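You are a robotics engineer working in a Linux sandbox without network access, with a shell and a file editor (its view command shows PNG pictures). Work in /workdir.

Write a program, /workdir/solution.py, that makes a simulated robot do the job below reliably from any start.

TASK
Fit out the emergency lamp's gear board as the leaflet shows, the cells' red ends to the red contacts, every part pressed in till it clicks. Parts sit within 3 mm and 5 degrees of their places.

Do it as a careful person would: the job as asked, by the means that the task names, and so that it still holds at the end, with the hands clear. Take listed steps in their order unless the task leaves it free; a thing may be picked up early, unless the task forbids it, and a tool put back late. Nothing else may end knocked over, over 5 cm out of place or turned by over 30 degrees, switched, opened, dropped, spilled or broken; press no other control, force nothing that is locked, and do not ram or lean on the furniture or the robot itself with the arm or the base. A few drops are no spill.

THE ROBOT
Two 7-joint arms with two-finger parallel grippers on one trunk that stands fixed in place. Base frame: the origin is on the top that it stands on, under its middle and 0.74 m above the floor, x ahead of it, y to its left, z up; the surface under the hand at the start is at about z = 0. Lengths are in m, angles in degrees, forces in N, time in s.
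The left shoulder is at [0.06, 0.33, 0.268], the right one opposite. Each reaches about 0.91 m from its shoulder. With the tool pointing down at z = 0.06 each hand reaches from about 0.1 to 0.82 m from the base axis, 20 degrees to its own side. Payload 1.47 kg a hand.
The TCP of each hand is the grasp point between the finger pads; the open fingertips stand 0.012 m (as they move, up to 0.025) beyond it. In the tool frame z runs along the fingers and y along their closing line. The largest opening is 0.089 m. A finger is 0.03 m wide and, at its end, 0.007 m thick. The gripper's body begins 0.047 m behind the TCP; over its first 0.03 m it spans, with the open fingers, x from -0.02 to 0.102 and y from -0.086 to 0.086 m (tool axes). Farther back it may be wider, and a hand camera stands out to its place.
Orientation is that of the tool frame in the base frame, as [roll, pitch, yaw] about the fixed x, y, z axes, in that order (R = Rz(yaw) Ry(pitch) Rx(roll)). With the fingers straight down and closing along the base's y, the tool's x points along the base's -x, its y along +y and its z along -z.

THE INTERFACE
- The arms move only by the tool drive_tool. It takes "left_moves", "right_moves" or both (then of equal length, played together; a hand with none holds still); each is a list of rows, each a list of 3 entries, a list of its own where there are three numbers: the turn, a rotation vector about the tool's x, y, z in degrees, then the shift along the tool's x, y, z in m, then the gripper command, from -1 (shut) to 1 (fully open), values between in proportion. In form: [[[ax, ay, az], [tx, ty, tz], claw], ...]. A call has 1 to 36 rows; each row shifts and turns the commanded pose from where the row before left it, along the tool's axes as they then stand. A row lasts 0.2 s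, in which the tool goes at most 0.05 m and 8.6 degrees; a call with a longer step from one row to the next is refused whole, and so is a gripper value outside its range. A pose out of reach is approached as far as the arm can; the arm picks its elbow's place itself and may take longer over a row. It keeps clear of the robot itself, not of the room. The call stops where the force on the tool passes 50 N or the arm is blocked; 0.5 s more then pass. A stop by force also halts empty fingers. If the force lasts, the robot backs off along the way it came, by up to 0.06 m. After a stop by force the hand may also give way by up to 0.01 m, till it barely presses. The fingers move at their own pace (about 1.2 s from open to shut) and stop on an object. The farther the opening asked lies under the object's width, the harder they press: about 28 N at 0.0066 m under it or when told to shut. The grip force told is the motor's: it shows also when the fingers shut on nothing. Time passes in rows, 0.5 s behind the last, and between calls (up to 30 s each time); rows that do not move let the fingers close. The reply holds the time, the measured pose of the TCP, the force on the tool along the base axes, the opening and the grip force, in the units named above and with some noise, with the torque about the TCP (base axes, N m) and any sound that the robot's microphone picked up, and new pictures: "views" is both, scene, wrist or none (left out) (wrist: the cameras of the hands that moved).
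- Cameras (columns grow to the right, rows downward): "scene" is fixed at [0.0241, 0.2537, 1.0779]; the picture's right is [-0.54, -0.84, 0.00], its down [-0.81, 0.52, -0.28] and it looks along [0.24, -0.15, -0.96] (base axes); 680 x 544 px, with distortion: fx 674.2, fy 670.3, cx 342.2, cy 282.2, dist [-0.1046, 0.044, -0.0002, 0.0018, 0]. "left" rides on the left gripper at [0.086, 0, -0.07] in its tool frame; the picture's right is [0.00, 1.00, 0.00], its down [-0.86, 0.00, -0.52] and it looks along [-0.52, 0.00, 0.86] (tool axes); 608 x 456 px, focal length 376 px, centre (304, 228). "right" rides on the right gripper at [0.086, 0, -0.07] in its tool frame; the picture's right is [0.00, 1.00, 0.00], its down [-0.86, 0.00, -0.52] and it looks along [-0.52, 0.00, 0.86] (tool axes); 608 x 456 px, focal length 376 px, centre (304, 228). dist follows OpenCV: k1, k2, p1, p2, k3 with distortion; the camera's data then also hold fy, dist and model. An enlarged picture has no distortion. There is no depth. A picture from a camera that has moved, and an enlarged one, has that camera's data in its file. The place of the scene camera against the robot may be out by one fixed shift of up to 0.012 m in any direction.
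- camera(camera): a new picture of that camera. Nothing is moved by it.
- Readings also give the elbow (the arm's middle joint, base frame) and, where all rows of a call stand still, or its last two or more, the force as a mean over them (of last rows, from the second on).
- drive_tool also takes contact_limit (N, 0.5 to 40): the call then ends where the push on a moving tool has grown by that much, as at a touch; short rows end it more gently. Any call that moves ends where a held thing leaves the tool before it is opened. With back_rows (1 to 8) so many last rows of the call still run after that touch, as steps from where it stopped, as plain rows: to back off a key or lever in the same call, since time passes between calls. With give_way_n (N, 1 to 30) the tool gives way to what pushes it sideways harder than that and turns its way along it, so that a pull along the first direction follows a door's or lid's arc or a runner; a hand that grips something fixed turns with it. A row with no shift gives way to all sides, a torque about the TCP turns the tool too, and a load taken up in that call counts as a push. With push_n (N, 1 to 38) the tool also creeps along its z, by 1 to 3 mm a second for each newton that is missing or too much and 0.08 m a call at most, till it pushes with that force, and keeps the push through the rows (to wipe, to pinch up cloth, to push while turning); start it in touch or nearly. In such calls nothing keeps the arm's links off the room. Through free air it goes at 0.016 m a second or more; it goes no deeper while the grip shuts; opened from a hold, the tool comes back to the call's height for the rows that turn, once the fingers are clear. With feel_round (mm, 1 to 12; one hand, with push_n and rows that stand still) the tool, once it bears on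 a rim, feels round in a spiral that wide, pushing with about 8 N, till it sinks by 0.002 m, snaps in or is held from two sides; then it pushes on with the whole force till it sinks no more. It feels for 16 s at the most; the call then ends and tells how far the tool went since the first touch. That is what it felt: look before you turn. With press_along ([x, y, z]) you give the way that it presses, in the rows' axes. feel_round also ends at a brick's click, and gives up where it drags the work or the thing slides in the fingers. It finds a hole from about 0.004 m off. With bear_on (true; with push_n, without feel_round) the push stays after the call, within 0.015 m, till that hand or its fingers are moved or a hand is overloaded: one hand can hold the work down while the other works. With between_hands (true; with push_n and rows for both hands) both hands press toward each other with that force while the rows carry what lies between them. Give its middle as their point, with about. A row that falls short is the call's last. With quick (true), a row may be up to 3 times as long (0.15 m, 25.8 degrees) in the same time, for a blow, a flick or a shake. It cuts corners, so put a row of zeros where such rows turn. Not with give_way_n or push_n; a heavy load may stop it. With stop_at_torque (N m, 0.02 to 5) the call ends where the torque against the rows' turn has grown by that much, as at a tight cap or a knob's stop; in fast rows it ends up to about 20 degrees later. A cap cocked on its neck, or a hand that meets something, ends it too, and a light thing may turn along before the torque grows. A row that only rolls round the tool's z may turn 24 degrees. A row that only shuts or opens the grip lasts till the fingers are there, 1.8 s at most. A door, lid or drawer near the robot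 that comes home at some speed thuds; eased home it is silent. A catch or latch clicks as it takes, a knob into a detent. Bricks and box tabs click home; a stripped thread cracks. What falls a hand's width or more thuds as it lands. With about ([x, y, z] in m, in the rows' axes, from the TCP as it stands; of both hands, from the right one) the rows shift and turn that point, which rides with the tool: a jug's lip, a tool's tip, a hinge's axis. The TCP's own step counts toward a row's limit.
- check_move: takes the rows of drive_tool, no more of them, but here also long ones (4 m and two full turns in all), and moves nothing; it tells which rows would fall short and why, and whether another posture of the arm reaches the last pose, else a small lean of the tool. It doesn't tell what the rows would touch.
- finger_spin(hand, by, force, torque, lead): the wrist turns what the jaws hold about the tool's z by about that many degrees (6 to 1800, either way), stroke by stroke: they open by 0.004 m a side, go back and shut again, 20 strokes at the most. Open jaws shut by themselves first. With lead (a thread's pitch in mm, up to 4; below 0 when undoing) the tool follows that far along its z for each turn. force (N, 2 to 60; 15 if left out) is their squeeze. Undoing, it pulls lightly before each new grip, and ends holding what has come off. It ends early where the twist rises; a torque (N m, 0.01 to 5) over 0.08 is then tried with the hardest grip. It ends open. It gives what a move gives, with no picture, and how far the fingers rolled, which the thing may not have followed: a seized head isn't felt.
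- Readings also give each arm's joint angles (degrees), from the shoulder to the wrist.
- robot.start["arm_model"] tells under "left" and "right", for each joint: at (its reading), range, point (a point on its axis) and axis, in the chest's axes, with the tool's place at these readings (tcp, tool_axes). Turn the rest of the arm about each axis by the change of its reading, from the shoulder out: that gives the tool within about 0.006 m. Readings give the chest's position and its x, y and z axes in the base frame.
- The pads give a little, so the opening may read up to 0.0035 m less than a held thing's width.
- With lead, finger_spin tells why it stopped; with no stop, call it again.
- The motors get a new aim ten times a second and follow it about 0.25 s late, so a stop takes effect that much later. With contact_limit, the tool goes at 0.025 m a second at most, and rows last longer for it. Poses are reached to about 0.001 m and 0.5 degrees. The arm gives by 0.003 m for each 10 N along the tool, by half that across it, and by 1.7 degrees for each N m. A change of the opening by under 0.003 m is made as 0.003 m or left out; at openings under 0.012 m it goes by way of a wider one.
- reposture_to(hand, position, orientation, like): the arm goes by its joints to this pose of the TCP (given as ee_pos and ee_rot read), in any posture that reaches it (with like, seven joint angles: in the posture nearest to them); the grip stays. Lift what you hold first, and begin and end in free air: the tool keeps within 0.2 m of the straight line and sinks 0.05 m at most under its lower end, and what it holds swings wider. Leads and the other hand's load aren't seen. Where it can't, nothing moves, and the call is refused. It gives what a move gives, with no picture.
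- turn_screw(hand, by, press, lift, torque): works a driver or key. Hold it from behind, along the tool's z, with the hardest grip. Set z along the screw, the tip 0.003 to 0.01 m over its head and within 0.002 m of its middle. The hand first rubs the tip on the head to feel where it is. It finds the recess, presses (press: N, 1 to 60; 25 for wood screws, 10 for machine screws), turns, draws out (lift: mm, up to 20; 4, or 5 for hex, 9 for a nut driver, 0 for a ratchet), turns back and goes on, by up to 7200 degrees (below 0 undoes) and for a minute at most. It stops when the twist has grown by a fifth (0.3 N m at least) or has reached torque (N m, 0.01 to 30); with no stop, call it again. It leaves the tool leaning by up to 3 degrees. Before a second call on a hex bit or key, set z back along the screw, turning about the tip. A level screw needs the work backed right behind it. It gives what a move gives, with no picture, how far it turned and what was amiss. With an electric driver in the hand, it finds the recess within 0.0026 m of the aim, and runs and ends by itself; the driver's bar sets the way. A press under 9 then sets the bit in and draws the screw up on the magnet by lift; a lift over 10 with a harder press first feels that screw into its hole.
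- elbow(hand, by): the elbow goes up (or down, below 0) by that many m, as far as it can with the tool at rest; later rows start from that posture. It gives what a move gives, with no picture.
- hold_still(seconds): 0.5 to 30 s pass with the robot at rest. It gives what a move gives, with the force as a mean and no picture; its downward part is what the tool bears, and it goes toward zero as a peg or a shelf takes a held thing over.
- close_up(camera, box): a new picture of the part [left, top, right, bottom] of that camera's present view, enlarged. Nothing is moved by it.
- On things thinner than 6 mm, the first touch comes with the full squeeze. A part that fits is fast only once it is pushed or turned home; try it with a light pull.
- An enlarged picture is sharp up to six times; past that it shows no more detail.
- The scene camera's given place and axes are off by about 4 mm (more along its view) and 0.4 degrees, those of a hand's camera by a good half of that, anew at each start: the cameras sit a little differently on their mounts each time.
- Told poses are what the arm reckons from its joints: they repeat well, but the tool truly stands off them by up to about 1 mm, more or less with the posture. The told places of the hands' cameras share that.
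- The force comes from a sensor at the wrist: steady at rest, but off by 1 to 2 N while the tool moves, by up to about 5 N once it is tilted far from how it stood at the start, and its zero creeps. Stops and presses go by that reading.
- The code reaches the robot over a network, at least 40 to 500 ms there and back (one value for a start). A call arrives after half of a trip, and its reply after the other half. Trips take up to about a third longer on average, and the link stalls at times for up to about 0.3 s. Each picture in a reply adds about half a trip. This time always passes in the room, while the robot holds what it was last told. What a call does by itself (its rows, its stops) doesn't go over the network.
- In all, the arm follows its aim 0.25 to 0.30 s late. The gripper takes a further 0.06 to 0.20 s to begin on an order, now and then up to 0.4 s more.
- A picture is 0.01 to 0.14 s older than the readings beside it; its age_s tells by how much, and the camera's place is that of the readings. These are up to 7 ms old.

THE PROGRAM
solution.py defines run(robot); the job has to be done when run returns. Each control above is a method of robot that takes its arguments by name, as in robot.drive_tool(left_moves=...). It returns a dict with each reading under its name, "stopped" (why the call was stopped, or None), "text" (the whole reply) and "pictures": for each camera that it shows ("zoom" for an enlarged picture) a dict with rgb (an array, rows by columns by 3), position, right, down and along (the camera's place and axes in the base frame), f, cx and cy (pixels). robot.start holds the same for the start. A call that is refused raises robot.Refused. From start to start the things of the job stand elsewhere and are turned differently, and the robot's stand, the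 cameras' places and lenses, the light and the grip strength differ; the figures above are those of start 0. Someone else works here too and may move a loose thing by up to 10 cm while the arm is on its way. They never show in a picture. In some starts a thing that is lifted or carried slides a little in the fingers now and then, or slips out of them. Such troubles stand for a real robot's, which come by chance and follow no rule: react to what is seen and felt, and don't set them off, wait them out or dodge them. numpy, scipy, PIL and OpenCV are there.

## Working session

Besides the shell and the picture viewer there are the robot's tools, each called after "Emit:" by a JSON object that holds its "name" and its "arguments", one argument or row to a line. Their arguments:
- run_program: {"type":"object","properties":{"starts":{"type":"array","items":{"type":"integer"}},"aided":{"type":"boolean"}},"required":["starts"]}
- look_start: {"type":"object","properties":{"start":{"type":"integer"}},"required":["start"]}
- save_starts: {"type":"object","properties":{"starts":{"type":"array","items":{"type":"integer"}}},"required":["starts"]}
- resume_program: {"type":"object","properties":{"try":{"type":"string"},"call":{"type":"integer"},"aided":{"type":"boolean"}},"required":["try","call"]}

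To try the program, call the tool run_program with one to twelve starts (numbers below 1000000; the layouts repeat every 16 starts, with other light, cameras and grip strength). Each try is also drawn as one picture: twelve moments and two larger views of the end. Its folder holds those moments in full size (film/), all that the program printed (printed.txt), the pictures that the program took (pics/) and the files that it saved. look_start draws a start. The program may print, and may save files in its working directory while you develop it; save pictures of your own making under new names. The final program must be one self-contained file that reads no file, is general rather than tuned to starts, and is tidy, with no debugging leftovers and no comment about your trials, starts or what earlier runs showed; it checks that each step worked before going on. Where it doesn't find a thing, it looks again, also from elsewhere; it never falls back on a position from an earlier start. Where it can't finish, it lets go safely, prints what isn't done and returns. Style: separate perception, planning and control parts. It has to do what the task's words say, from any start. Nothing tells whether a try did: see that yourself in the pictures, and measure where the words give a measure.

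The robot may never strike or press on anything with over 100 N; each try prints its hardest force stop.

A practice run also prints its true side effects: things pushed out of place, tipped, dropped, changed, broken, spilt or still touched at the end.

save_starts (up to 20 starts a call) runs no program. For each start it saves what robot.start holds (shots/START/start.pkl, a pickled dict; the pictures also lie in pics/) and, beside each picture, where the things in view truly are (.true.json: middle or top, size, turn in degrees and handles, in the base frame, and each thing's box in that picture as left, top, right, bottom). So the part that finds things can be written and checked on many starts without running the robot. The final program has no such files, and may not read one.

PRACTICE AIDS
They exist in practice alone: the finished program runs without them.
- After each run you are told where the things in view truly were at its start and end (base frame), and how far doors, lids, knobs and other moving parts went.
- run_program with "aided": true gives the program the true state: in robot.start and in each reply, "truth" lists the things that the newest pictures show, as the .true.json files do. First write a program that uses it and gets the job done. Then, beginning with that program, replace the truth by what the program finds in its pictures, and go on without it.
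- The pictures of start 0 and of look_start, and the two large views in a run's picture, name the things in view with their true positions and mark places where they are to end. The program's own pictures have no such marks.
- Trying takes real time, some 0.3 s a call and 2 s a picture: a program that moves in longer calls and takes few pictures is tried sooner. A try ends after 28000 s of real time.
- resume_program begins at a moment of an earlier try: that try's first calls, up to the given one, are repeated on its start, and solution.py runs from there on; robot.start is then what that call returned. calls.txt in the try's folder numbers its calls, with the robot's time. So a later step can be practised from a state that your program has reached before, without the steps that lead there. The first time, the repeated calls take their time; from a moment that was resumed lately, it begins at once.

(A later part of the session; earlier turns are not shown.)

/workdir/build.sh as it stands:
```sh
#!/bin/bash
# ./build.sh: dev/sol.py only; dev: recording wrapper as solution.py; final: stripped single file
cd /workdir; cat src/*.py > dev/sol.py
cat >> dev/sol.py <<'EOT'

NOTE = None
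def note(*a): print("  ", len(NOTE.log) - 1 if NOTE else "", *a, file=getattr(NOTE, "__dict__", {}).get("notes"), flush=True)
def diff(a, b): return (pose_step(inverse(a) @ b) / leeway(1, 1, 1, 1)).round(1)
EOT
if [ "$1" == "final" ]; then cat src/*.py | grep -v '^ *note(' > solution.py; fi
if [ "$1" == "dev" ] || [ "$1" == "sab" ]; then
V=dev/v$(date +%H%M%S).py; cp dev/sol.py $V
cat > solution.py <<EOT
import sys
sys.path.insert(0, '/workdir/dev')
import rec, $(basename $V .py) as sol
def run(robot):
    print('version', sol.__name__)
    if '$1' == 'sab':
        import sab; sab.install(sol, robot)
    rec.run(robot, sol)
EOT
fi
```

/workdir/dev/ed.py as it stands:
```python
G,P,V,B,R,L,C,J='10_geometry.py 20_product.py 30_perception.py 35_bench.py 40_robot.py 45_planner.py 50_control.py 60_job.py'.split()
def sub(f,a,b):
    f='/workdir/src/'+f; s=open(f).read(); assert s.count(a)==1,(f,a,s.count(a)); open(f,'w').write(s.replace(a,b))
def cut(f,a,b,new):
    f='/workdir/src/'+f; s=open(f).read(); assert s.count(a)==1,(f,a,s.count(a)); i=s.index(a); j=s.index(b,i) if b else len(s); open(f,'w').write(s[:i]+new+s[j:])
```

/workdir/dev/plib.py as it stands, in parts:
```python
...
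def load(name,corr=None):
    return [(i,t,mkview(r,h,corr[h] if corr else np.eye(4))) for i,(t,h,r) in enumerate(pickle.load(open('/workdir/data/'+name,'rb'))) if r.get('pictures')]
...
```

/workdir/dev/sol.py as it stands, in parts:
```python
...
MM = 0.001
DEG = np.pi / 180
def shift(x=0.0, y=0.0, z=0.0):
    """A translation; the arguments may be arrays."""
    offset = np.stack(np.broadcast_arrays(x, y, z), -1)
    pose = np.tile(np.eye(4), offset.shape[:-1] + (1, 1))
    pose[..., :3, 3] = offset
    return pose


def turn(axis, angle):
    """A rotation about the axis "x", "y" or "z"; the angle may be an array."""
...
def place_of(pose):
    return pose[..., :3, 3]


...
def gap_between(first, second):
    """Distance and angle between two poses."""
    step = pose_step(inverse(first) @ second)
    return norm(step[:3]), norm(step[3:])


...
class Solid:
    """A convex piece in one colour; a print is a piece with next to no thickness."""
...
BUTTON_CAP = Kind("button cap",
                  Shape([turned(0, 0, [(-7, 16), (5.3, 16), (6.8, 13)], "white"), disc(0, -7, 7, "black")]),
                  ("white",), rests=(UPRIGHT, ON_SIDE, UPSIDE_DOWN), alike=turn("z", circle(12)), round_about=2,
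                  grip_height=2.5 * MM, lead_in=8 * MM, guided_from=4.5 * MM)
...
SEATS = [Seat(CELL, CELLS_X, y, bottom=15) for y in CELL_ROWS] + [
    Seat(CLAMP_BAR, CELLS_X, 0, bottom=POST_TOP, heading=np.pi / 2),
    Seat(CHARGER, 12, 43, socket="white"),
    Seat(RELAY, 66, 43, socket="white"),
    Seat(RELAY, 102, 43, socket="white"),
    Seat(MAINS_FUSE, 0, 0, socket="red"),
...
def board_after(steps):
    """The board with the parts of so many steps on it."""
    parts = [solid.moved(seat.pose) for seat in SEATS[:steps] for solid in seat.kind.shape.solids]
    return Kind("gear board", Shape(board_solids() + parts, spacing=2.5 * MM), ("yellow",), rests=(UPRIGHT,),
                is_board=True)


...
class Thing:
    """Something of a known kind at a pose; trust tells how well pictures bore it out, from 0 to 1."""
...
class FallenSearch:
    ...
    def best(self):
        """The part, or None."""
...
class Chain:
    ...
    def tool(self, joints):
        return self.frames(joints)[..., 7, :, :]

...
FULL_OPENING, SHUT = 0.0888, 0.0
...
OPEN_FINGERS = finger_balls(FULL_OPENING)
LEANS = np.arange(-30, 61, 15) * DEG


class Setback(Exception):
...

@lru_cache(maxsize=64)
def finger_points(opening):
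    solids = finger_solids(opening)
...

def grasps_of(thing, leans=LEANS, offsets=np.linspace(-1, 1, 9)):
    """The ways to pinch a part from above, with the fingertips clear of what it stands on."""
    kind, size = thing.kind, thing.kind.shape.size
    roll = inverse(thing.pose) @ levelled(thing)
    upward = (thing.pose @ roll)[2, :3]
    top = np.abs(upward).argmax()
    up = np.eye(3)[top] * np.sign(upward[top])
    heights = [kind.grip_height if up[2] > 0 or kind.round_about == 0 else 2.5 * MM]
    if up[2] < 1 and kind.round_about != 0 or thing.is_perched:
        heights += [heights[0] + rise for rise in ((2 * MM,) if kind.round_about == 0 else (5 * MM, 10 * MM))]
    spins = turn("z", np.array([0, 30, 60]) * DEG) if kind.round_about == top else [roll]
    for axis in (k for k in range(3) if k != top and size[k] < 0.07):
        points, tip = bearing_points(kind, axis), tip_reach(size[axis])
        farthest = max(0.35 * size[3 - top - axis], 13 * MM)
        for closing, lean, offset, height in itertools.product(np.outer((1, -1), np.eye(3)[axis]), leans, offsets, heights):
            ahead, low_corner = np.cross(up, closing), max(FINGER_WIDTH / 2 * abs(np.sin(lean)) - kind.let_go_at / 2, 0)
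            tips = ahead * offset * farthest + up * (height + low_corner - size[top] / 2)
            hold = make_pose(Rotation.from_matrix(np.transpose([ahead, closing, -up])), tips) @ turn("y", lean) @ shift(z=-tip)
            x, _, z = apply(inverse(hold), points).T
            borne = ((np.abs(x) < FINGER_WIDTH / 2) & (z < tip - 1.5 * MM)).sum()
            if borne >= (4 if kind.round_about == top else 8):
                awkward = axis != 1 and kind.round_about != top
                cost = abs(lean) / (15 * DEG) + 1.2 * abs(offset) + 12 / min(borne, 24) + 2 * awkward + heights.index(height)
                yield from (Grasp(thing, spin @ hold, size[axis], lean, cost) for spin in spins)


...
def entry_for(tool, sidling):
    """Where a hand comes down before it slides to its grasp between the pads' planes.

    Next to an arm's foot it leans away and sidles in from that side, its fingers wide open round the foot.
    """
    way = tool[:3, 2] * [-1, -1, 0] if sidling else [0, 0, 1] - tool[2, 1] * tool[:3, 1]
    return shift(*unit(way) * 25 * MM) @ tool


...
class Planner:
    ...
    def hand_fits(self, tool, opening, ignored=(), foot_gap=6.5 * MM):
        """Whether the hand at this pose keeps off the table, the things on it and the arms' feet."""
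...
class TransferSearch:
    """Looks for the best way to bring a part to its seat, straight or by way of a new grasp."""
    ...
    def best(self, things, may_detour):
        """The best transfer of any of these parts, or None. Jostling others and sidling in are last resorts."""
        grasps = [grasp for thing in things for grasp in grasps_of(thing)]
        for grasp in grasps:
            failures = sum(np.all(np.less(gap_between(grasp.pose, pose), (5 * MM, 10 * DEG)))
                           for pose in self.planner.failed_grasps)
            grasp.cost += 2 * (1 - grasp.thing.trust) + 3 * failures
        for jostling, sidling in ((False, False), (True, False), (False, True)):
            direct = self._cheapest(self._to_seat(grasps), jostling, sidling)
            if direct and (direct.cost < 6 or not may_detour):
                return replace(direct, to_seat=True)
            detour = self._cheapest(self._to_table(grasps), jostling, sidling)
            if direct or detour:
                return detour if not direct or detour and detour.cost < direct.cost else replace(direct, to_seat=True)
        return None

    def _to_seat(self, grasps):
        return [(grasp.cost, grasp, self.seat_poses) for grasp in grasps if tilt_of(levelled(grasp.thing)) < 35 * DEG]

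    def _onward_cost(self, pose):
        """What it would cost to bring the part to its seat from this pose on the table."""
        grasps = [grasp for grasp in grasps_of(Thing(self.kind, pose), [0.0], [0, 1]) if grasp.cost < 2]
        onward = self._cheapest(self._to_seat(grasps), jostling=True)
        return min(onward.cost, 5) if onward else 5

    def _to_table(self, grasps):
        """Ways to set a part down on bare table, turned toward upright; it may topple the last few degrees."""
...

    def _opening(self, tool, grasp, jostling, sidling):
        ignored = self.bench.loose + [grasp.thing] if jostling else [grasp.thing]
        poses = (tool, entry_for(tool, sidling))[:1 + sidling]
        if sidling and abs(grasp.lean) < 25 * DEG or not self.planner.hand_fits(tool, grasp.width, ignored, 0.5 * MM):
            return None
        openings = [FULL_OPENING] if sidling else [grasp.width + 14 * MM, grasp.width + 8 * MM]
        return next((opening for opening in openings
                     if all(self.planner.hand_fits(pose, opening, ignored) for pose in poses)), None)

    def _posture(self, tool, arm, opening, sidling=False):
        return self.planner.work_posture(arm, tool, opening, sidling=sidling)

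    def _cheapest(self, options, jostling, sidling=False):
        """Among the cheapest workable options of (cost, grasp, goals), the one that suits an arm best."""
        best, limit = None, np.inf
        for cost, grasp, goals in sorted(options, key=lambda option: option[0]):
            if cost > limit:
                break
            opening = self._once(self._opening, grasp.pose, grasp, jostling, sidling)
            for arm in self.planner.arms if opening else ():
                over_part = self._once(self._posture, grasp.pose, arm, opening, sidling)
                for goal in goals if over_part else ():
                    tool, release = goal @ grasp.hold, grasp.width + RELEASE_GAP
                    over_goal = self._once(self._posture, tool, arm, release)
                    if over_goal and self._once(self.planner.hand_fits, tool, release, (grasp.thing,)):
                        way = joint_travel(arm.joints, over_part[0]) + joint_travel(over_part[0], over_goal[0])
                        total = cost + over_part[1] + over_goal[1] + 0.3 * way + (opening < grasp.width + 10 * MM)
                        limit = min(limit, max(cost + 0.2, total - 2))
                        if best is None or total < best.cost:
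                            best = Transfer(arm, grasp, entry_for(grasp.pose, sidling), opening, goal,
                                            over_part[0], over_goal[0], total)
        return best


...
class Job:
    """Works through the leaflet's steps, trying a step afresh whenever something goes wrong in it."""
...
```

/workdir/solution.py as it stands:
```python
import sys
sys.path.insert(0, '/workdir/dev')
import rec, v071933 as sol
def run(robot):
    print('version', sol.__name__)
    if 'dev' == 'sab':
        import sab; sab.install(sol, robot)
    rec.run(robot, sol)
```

```bash
cd /workdir/dev && cat ed.py && cat > _e.py <<'E'
from ed import *
sub(L,'''LEANS = np.arange(-30, 61, 15) * DEG
''','''LEANS = np.arange(-30, 61, 15) * DEG
SIDLING_LEANS = np.array([-38, -30, 30, 38, 45, 52, 60]) * DEG
''')
sub(L,'''@lru_cache(maxsize=64)
def finger_points''','''@dataclass(frozen=True)
class Approach:
    """How the hand gets to a grasp."""
    gaps: tuple = (14 * MM, 8 * MM)  # by how much its fingers may be opened beyond the part's width
    jostling: bool = False           # it may brush other loose parts
    sidling: bool = False            # it leans away from an arm's foot and slides in from that side


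APPROACHES = (Approach(), Approach(jostling=True), Approach((8 * MM,), sidling=True), Approach((FULL_OPENING,), sidling=True))


@lru_cache(maxsize=64)
def finger_points''')
sub(L,'''def grasps_of(thing, leans=LEANS, offsets=np.linspace(-1, 1, 9)):''','''def grasps_of(thing, leans=LEANS, offsets=np.linspace(-1, 1, 9), spin_step=30 * DEG):''')
sub(L,'''    spins = turn("z", np.array([0, 30, 60]) * DEG) if''','''    spins = turn("z", np.arange(0, 89 * DEG, spin_step)) if''')
sub(L,'''    """Where a hand comes down before it slides to its grasp between the pads' planes.

    Next to an arm's foot it leans away and sidles in from that side, its fingers wide open round the foot.
    """
''','''    """Where a hand comes down before it slides to its grasp between the pads' planes."""
''')
cut(L,'''        grasps = [grasp for thing in things for grasp in grasps_of(thing)]
''','''    def _to_seat(self''','''        for approach in APPROACHES:
            grasps = self._grasps(things, approach)
            direct = self._cheapest(self._to_seat(grasps), approach)
            if direct and (direct.cost < 6 or not may_detour):
                return replace(direct, to_seat=True)
            detour = self._cheapest(self._to_table(grasps), approach)
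            if direct or detour:
                return detour if not direct or detour and detour.cost < direct.cost else replace(direct, to_seat=True)
        return None

    def _grasps(self, things, approach):
        """The grasps of these parts, dearer where the part is in doubt or the grasp has failed before."""
        sampling = dict(leans=SIDLING_LEANS, spin_step=10 * DEG) if approach.sidling else {}
        grasps = [grasp for thing in things for grasp in grasps_of(thing, **sampling)]
        for grasp in grasps:
            failures = sum(np.all(np.less(gap_between(grasp.pose, pose), (5 * MM, 10 * DEG)))
                           for pose in self.planner.failed_grasps)
            grasp.cost += 2 * (1 - grasp.thing.trust) + 3 * failures
        return grasps

''')
sub(L,"self._to_seat(grasps), jostling=True)","self._to_seat(grasps), Approach(jostling=True))")
cut(L,'''    def _opening(self, tool, grasp, jostling, sidling):''','''    def _posture(self''','''    def _opening(self, tool, grasp, approach):
        ignored = self.bench.loose + [grasp.thing] if approach.jostling else [grasp.thing]
        if not self.planner.hand_fits(tool, grasp.width, ignored, 0.5 * MM):
            return None
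        poses = (tool, entry_for(tool, approach.sidling))[:1 + approach.sidling]
        return next((opening for opening in np.minimum(grasp.width + np.array(approach.gaps), FULL_OPENING)
                     if all(self.planner.hand_fits(pose, opening, ignored) for pose in poses)), None)

''')
sub(L,"def _cheapest(self, options, jostling, sidling=False):","def _cheapest(self, options, approach):")
sub(L,"grasp.pose, grasp, jostling, sidling)","grasp.pose, grasp, approach)")
sub(L,"grasp.pose, arm, opening, sidling)\n                for","grasp.pose, arm, opening, approach.sidling)\n                for")
sub(L,"entry_for(grasp.pose, sidling), opening, goal","entry_for(grasp.pose, approach.sidling), opening, goal")
E
python _e.py && cd .. && ./build.sh && cd dev && cat > t25.py <<'E'
from plib import *
class R:
    def __init__(s,n): s.start=pickle.load(open(f'/workdir/shots/{n}/start.pkl','rb'))
C=pickle.load(open('/workdir/data/case27.pkl','rb'))
job=Job(R(27)); P=job.planner; b=job.bench
b.steps_done=9; b.bare=C['bare']; b.leaflet=Solid(C['leaflet']); b.board=Thing(board_after(9),C['board'],1)
for a in job.arms: a.joints=P.parked[a]; a.pose=a.chain.tool(a.joints)
b.walls=np.array([0.725,float(sys.argv[1])])
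rng=np.random.default_rng(0)
for ang in map(int,sys.argv[2].split(',')):
  line=f'{ang:4d} '
  for r in (80,90,100,110,120,135,150,170):
    p=np.array([0.06,0.33])+r*MM*np.array([np.cos(ang*DEG),np.sin(ang*DEG)])
    cap=Thing(BUTTON_CAP,shift(*p,0.007)@turn('z',rng.uniform(0,6)),1); b.loose=[cap]; t0=time.time()
    tr=TransferSearch(P,SEATS[9]).best([cap],True)
    if tr:
        sid=abs(place_of(tr.entry)[2]-place_of(tr.grasp.pose)[2])<1e-3
        line+=f'| {r} {tr.arm.side[0]}{"S" if sid else " "}{tr.opening/MM:2.0f} {tr.grasp.lean/DEG:3.0f} c{tr.cost:4.1f} {time.time()-t0:2.0f}s'
    else: line+=f'| {r}  -- none --    {time.time()-t0:2.0f}s'
  print(line,flush=True)
E
(python t25.py 0.525 -90,-70,-50,-30,-10 > /tmp/a.txt &  python t25.py 0.525 10,30,44,60,80 > /tmp/b.txt; wait); cat /tmp/a.txt /tmp/b.txt
```

```text
G,P,V,B,R,L,C,J='10_geometry.py 20_product.py 30_perception.py 35_bench.py 40_robot.py 45_planner.py 50_control.py 60_job.py'.split()
def sub(f,a,b):
    f='/workdir/src/'+f; s=open(f).read(); assert s.count(a)==1,(f,a,s.count(a)); open(f,'w').write(s.replace(a,b))
def cut(f,a,b,new):
    f='/workdir/src/'+f; s=open(f).read(); assert s.count(a)==1,(f,a,s.count(a)); i=s.index(a); j=s.index(b,i) if b else len(s); open(f,'w').write(s[:i]+new+s[j:])
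 -90 | 80 lS89 -38 c 7.4  8s| 90 lS24 -30 c 8.4 12s| 100 r 30 -30 c 8.2  2s| 110 r 30 -30 c 7.5  6s| 120 r 30 -30 c 6.9  5s| 135 l 30 -30 c 6.0  4s| 150 r 30 -15 c 5.7  2s| 170 r 30 -15 c 4.7  3s
 -70 | 80 lS89 -38 c 7.6  4s| 90 lS24 -30 c 8.8  7s| 100 l 30 -30 c 8.0  2s| 110 r 30 -30 c 7.2  4s| 120 r 30 -30 c 6.6  4s| 135 l 30 -30 c 5.7  3s| 150 r 30 -15 c 5.1  2s| 170 r 30 -15 c 4.4  3s
 -50 | 80 rS89  60 c 9.3  4s| 90 lS89 -30 c 7.0  5s| 100 rS24 -30 c 8.2 15s| 110 r 30 -30 c 7.3  3s| 120 r 30 -15 c 5.7  2s| 135 r 30 -15 c 4.9  2s| 150 r 30 -15 c 4.3  2s| 170 r 30   0 c 4.0  1s
 -30 | 80  -- none --     2s| 90 lS89 -38 c 7.3  4s| 100 lS24 -30 c 8.3  8s| 110 r 30 -15 c 5.8  1s| 120 r 30 -15 c 5.0  1s| 135 r 30   0 c 4.7  1s| 150 r 30   0 c 3.7  1s| 170 r 30   0 c 2.6  0s
 -10 | 80  -- none --     2s| 90 lS89 -30 c 7.1  3s| 100 lS24 -30 c 8.8  9s| 110 r 30 -15 c 5.9  1s| 120 r 30   0 c 5.1  1s| 135 r 30   0 c 3.8  0s| 150 r 30   0 c 3.0  0s| 170 r 30   0 c 2.6  0s
  10 | 80  -- none --     3s| 90 lS89 -30 c 7.2  3s| 100 lS24 -38 c 9.0  7s| 110 r 30 -15 c 6.0  1s| 120 r 30   0 c 4.7  1s| 135 r 30   0 c 3.7  1s| 150 r 30   0 c 2.9  0s| 170 r 30   0 c 2.9  0s
  30 | 80  -- none --     3s| 90  -- none --     3s| 100 lS24 -30 c 9.6  3s| 110 lS24 -30 c 8.0 16s| 120 l 30 -30 c 7.7  2s| 135 l 30 -30 c 6.9  3s| 150 l 30 -15 c 4.8  2s| 170 l 30 -15 c 5.1  2s
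  44 | 80  -- none --     2s| 90  -- none --     3s| 100  -- none --     4s| 110 lS24 -30 c 8.4 15s| 120 l 30 -30 c 8.1  2s| 135 l 30 -30 c 7.2  3s| 150 r 30 -15 c 6.7  4s| 170 r 30 -30 c 6.4  4s
  60 | 80  -- none --     2s| 90  -- none --     3s| 100  -- none --     5s| 110 lS24 -38 c 9.7 12s| 120 l 30  60 c 9.8  3s| 135 l 30  45 c 8.9  4s| 150 l 30  45 c 9.3  4s| 170 rS24 -38 c10.4 13s
  80 | 80  -- none --     3s| 90  -- none --     4s| 100  -- none --     8s| 110  -- none --    11s| 120 lS24  52 c13.1 10s| 135  -- none --    15s| 150  -- none --    17s| 170  -- none --    20s
```

```bash
cd /workdir && for s in 17 35 52 26; do echo "=== $s"; grep -B7 -A8 "Setback" runs/032_start$s/notes.txt | grep -v "refit\|rival" | cut -c1-330; done
```

```text
=== 17
   338 board 0.92 [-0.4 -0.1  0.2 -0.   0.   0. ]
   340 touch [ 0.6 -0.3 -2.  -0.2 -0.1 -0.1] [-0.2  0.3  0.6]
   348 top 1.0
   353 short 
Setback with the battery fuse: the left arm fell short.
   353 at
   359 top 1.0
   363 press 1.2 [-1.1  1.8 17.7] 1
   366 check 0.85 [-0.1  0.1  0.1 -0.1 -0.   0.8] -0.1 True
9. The battery fuse is home.
   366 plan left [203. 416.   8.] [-30. -39.  -2. 172.  -1.  63.   2.] 4.6
   371 pick left [202.3 416.7   8.6] -116 0 0.67 lean -15 cost 3.0 True
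=== 35
   352 board 0.93 [-0.2  0.   0.  -0.1  0.   0. ]
   354 touch [-0.3 -0.1 -0.8  0.1 -0.  -0. ] [0.2 0.8 1.8]
   361 top 1.3
   366 press 1.4 [-1.6  2.2 20.1] 1
   369 check 0.81 [-0.   0.1  0.   0.   0.1  0. ] 0.1 True
9. The battery fuse is home.
Setback with the button cap: no grasp reaches it.
   369 at
   372 search left [('butt', 1.0)]
   372 plan right [70. 68.  7.] [ 89.  -1.   0. 143.  -0.  38.  12.] 3.2
   380 pick right [70.5 68.1  8.3] -105 0 0.88 lean 0 cost 1.2 True
=== 52
   321 search left []
   326 search right []
   329 search right []
   333 search right [('butt', 1.0)]
   333 plan right [144. 312.   7.] [  47.   85.   56.   33.   -0.   94. -107.] 9.7
   341 calibration 0.3 [-0.2 -0.  -0.2 -0.2  0.2  0.1  0.   0.  -0.  -0.1 -0.2 -0. ]
   341 mount [-0.4 -0.1 -0.5 -0.1  0.1  0. ]
Setback with the button cap: no grasp reaches it.
   345 at
   348 search right [('butt', 1.0)]
Setback with the button cap: no grasp reaches it.
   348 at
   350 search right [('butt', 1.0)]
   350 plan left [145. 312.   8.] [ 90.  61. -82. 144.  34. 105. 135.] 10.6
   356 pick left [145.9 312.6   8.5] -16 0 0.88 lean 60 cost 8.0 True
=== 26
   337 press 1.3 [-0.4  2.9 16.8] 1
   340 check 0.91 [ 0.1  0.1  0.1 -0.2 -0.   0.3] -0.1 True
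9. The battery fuse is home.
   340 plan right [236. 289.   7.] [75. 42. -1. 79.  1. 59. -2.] 2.5
   346 pick right [236.6 289.9   8.8] -59 0 0.89 lean 0 cost 0.5 True
Setback with the button cap: it is not between the fingers.
   350 at
   350 plan right [237. 290.   9.] [ 73.  42.   1.  79.  -1.  59. -16.] 2.0
   354 not there 0.89
   354 plan right [283. 320.   9.] [72. 53. -1. 60.  1. 68. -2.] 2.1
   356 pick right [283.6 320.6   9.8] -47 0 0.89 lean 0 cost 0.6 True
--
   446 top 0.7
   450 press 1.2 [-2.6  3.1 17.8] 1
   453 check 1.0 [ 0.  -0.1 -0.2  0.1 -0.   0.4] -0.4 True
12. The wide terminal block is home.
   453 plan left [ 173. -376.   15.] [80. 68. -0. 34.  0. 79. 76.] 6.3
   458 pick left [ 172.7 -375.5   14.8] 86 1 1.0 lean 0 cost 3.9 True
   460 short 
Setback with the narrow terminal block: the left arm fell short.
   460 at
   460 plan left [ 173. -376.   15.] [ 76.  72.  16.  26. -15.  84.  79.] 6.1
   463 pick left [ 172.9 -375.3   15.2] 86 1 0.98 lean 0 cost 4.9 True
Setback with the narrow terminal block: the left arm refused a move.
   471 at
   479 plan left [400. -51.  12.] [ 47.  18.   2. 117.  -0.  45. -90.] 1.2
   482 pick left [399.4 -50.9  11.7] 41 0 0.97 lean 0 cost -0.5 True
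   494 board 0.92 [ 0.1 -0.2 -0.1  0.1  0.  -0. ]
   496 touch [ 0.1  0.  -4.6 -0.  -0.3  0. ] [-0.3  0.5 -0.7]
```

```bash
cd /workdir && for s in 21; do echo "=== $s"; grep -B14 -A8 "Setback" runs/032_start$s/notes.txt | grep -v "refit\|rival" | cut -c1-200; done
```

```text
=== 21
   4 search left [('cell', 1.0), ('cell', 0.8)]
   4 plan right [208. 141.   8.] [ 73.  14.   2. 123.   1.  43.  74.] 3.0
   15 board off 0.26
   15 calibration 1.3 [ 0.1 -1.  -1.3  0.3 -0.8 -0.3 -0.2  0.  -0.   0.   0.  -0. ]
   15 mount [ 0.3 -2.4 -3.3  0.1 -0.2 -0.1]
   20 pick right [210.6 137.   11. ] -4 4 0.96 lean 0 cost 0.9 True
   29 stopped stopped (right hand): the held thing left the tool; the commanded pose is now the measured one 0.0
Setback with the cell: it slipped out of the fingers.
   29 at
   38 fallen 1.01 0.97 1.0
   38 found cell [ 215. -131.   72.] (array([ 216.6, -131.2,   31.3]), 52, np.float64(0.97))
   38 plan right [ 217. -131.   31.] [ 43. -26.  12. 164.  -0.  52. -28.] 16.9
   41 pick right [ 216.6 -131.2   31.3] 81 52 0.97 lean 0 cost 16.9 False
   49 stopped stopped (right hand): the held thing left the tool; the commanded pose is now the measured one 0.0
Setback with the cell: it slipped out of the fingers.
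   49 at
   59 fallen 1.08 0.99 1.07
   59 found cell [392. -75.  72.] (array([407.5, -94.2,   9.1]), 32, np.float64(0.99))
   59 plan left [407. -94.   9.] [ 50.  24.   1. 109.  -1.  47.   8.] 1.5
   70 calibration 1.2 [ 0.5 -0.3  1.2 -0.1 -0.3 -0.2 -0.  -0.   0.1 -0.2 -0.2  0. ]
   70 mount [ 1.3 -0.8  2.9 -0.  -0.1 -0.1]
   73 pick left [407.5 -94.2   9.1] 137 32 0.5 lean 0 cost 1.5 True
--
   104 check 1.0 [-0.1  0.1  0.1 -0.  -0.  -0.2] -0.5 True
1. The cell is home.
   104 plan left [419.  23.  12.] [ 74.  22. -28. 114.  -2.  56. -51.] 3.7
   107 pick left [420.   22.8   9.8] 80 1 0.86 lean 0 cost 1.0 True
   119 board 0.93 [ 0.1  0.  -0.1 -0.   0.   0. ]
   121 touch [ 0.5  0.3 -6.9  0.1 -0.1  0.2] [-0.2 -0.1  2.7]
   128 top 5.0
   133 press 5.9 [ 0.  -0.6  7.1] 1
   136 check 1.0 [-0.1 -0.1  0.2 -0.  -0.1 -0.2] -0.5 True
2. The cell is home.
   136 plan left [486. 301.  10.] [ 79.  15. -75. 137.  23.  41. 147.] 1.2
Setback with the cell: no free way for the left arm.
   136 at
   136 plan left [486. 301.  10.] [ 79.  15. -75. 137.  23.  41. 147.] 1.2
   142 pick left [476.  306.5   9.9] 163 0 0.93 lean 0 cost 1.0 True
   156 board 0.94 [ 0.5  0.2 -0.4  0.   0.1 -0. ]
   158 touch [-0.3  0.4 -6.6  0.  -0.1 -0.1] [-0.6 -0.9  1.4]
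--
   260 board 0.99 [ 0.2  0.3 -0.   0.   0.  -0. ]
   262 touch [-0.4  0.3 -0.4 -0.   0.3 -0.1] [0.2 0.3 0.2]
   269 top 1.3
   275 press 1.4 [-1.8 -0.6 25.6] 1
   278 check 0.98 [-0.1  0.1  0.  -0.5  0.2 -0.9] -0.0 True
6. The relay is home.
   278 plan right [ 274. -425.   19.] [-25. -36.   2. 172.   1.  45.  56.] 2.8
   283 plan right [ 273. -426.   18.] [-23. -37.  -1. 173.  -1.  44. 126.] 2.4
   285 pick right [ 272.6 -426.8   17. ] -162 1 0.41 lean 0 cost 0.9 True
Setback with the relay: the fingers closed to 20.0 mm, not to 17.0 mm.
   291 at
   291 plan right [ 273. -427.   17.] [-26. -36.   2. 172.   1.  45. -42.] 2.5
   296 plan right [ 271. -427.   18.] [-24. -39.  -2. 174.  -1.  44.  48.] 1.5
   298 pick right [ 271.6 -426.9   18.7] -73 1 0.93 lean 0 cost -0.3 True
   311 board 0.93 [ 0.   0.1 -0.2 -0.1  0.1 -0. ]
--
   539 board 0.91 [ 0.3  0.1  0.2 -0.   0.   0. ]
   541 touch [-1.7 -0.1 -7.5 -0.1  0.3  0.2] [-0.3  0.1  0.3]
   546 board 0.9 [ 0.1  0.1  0.1 -0.   0.   0. ]
   548 touch [-2.9 -0.7 -9.2  0.1 -0.3  0.2] [-0.2 -0.4  0.5]
   553 board 0.91 [ 0.1 -0.1  0.2 -0.   0.  -0. ]
   555 touch [-1.4 -1.3 -9.5  0.1  0.2  0.2] [-0.5 -0.5  0.1]
Setback with the narrow terminal block: it doesn't go into its seat.
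   556 at
   571 fallen 0.63 0.92 0.59
   571 found narrow terminal block [400. -24.  15.] (array([399.4, -27.6,  11.6]), 1, np.float64(0.92))
   571 plan right [399. -28.  12.] [ 39.   9.   3. 130.   0.  42. -40.] 1.1
   574 pick right [399.4 -27.6  11.6] 82 1 0.92 lean 0 cost 1.1 True
```

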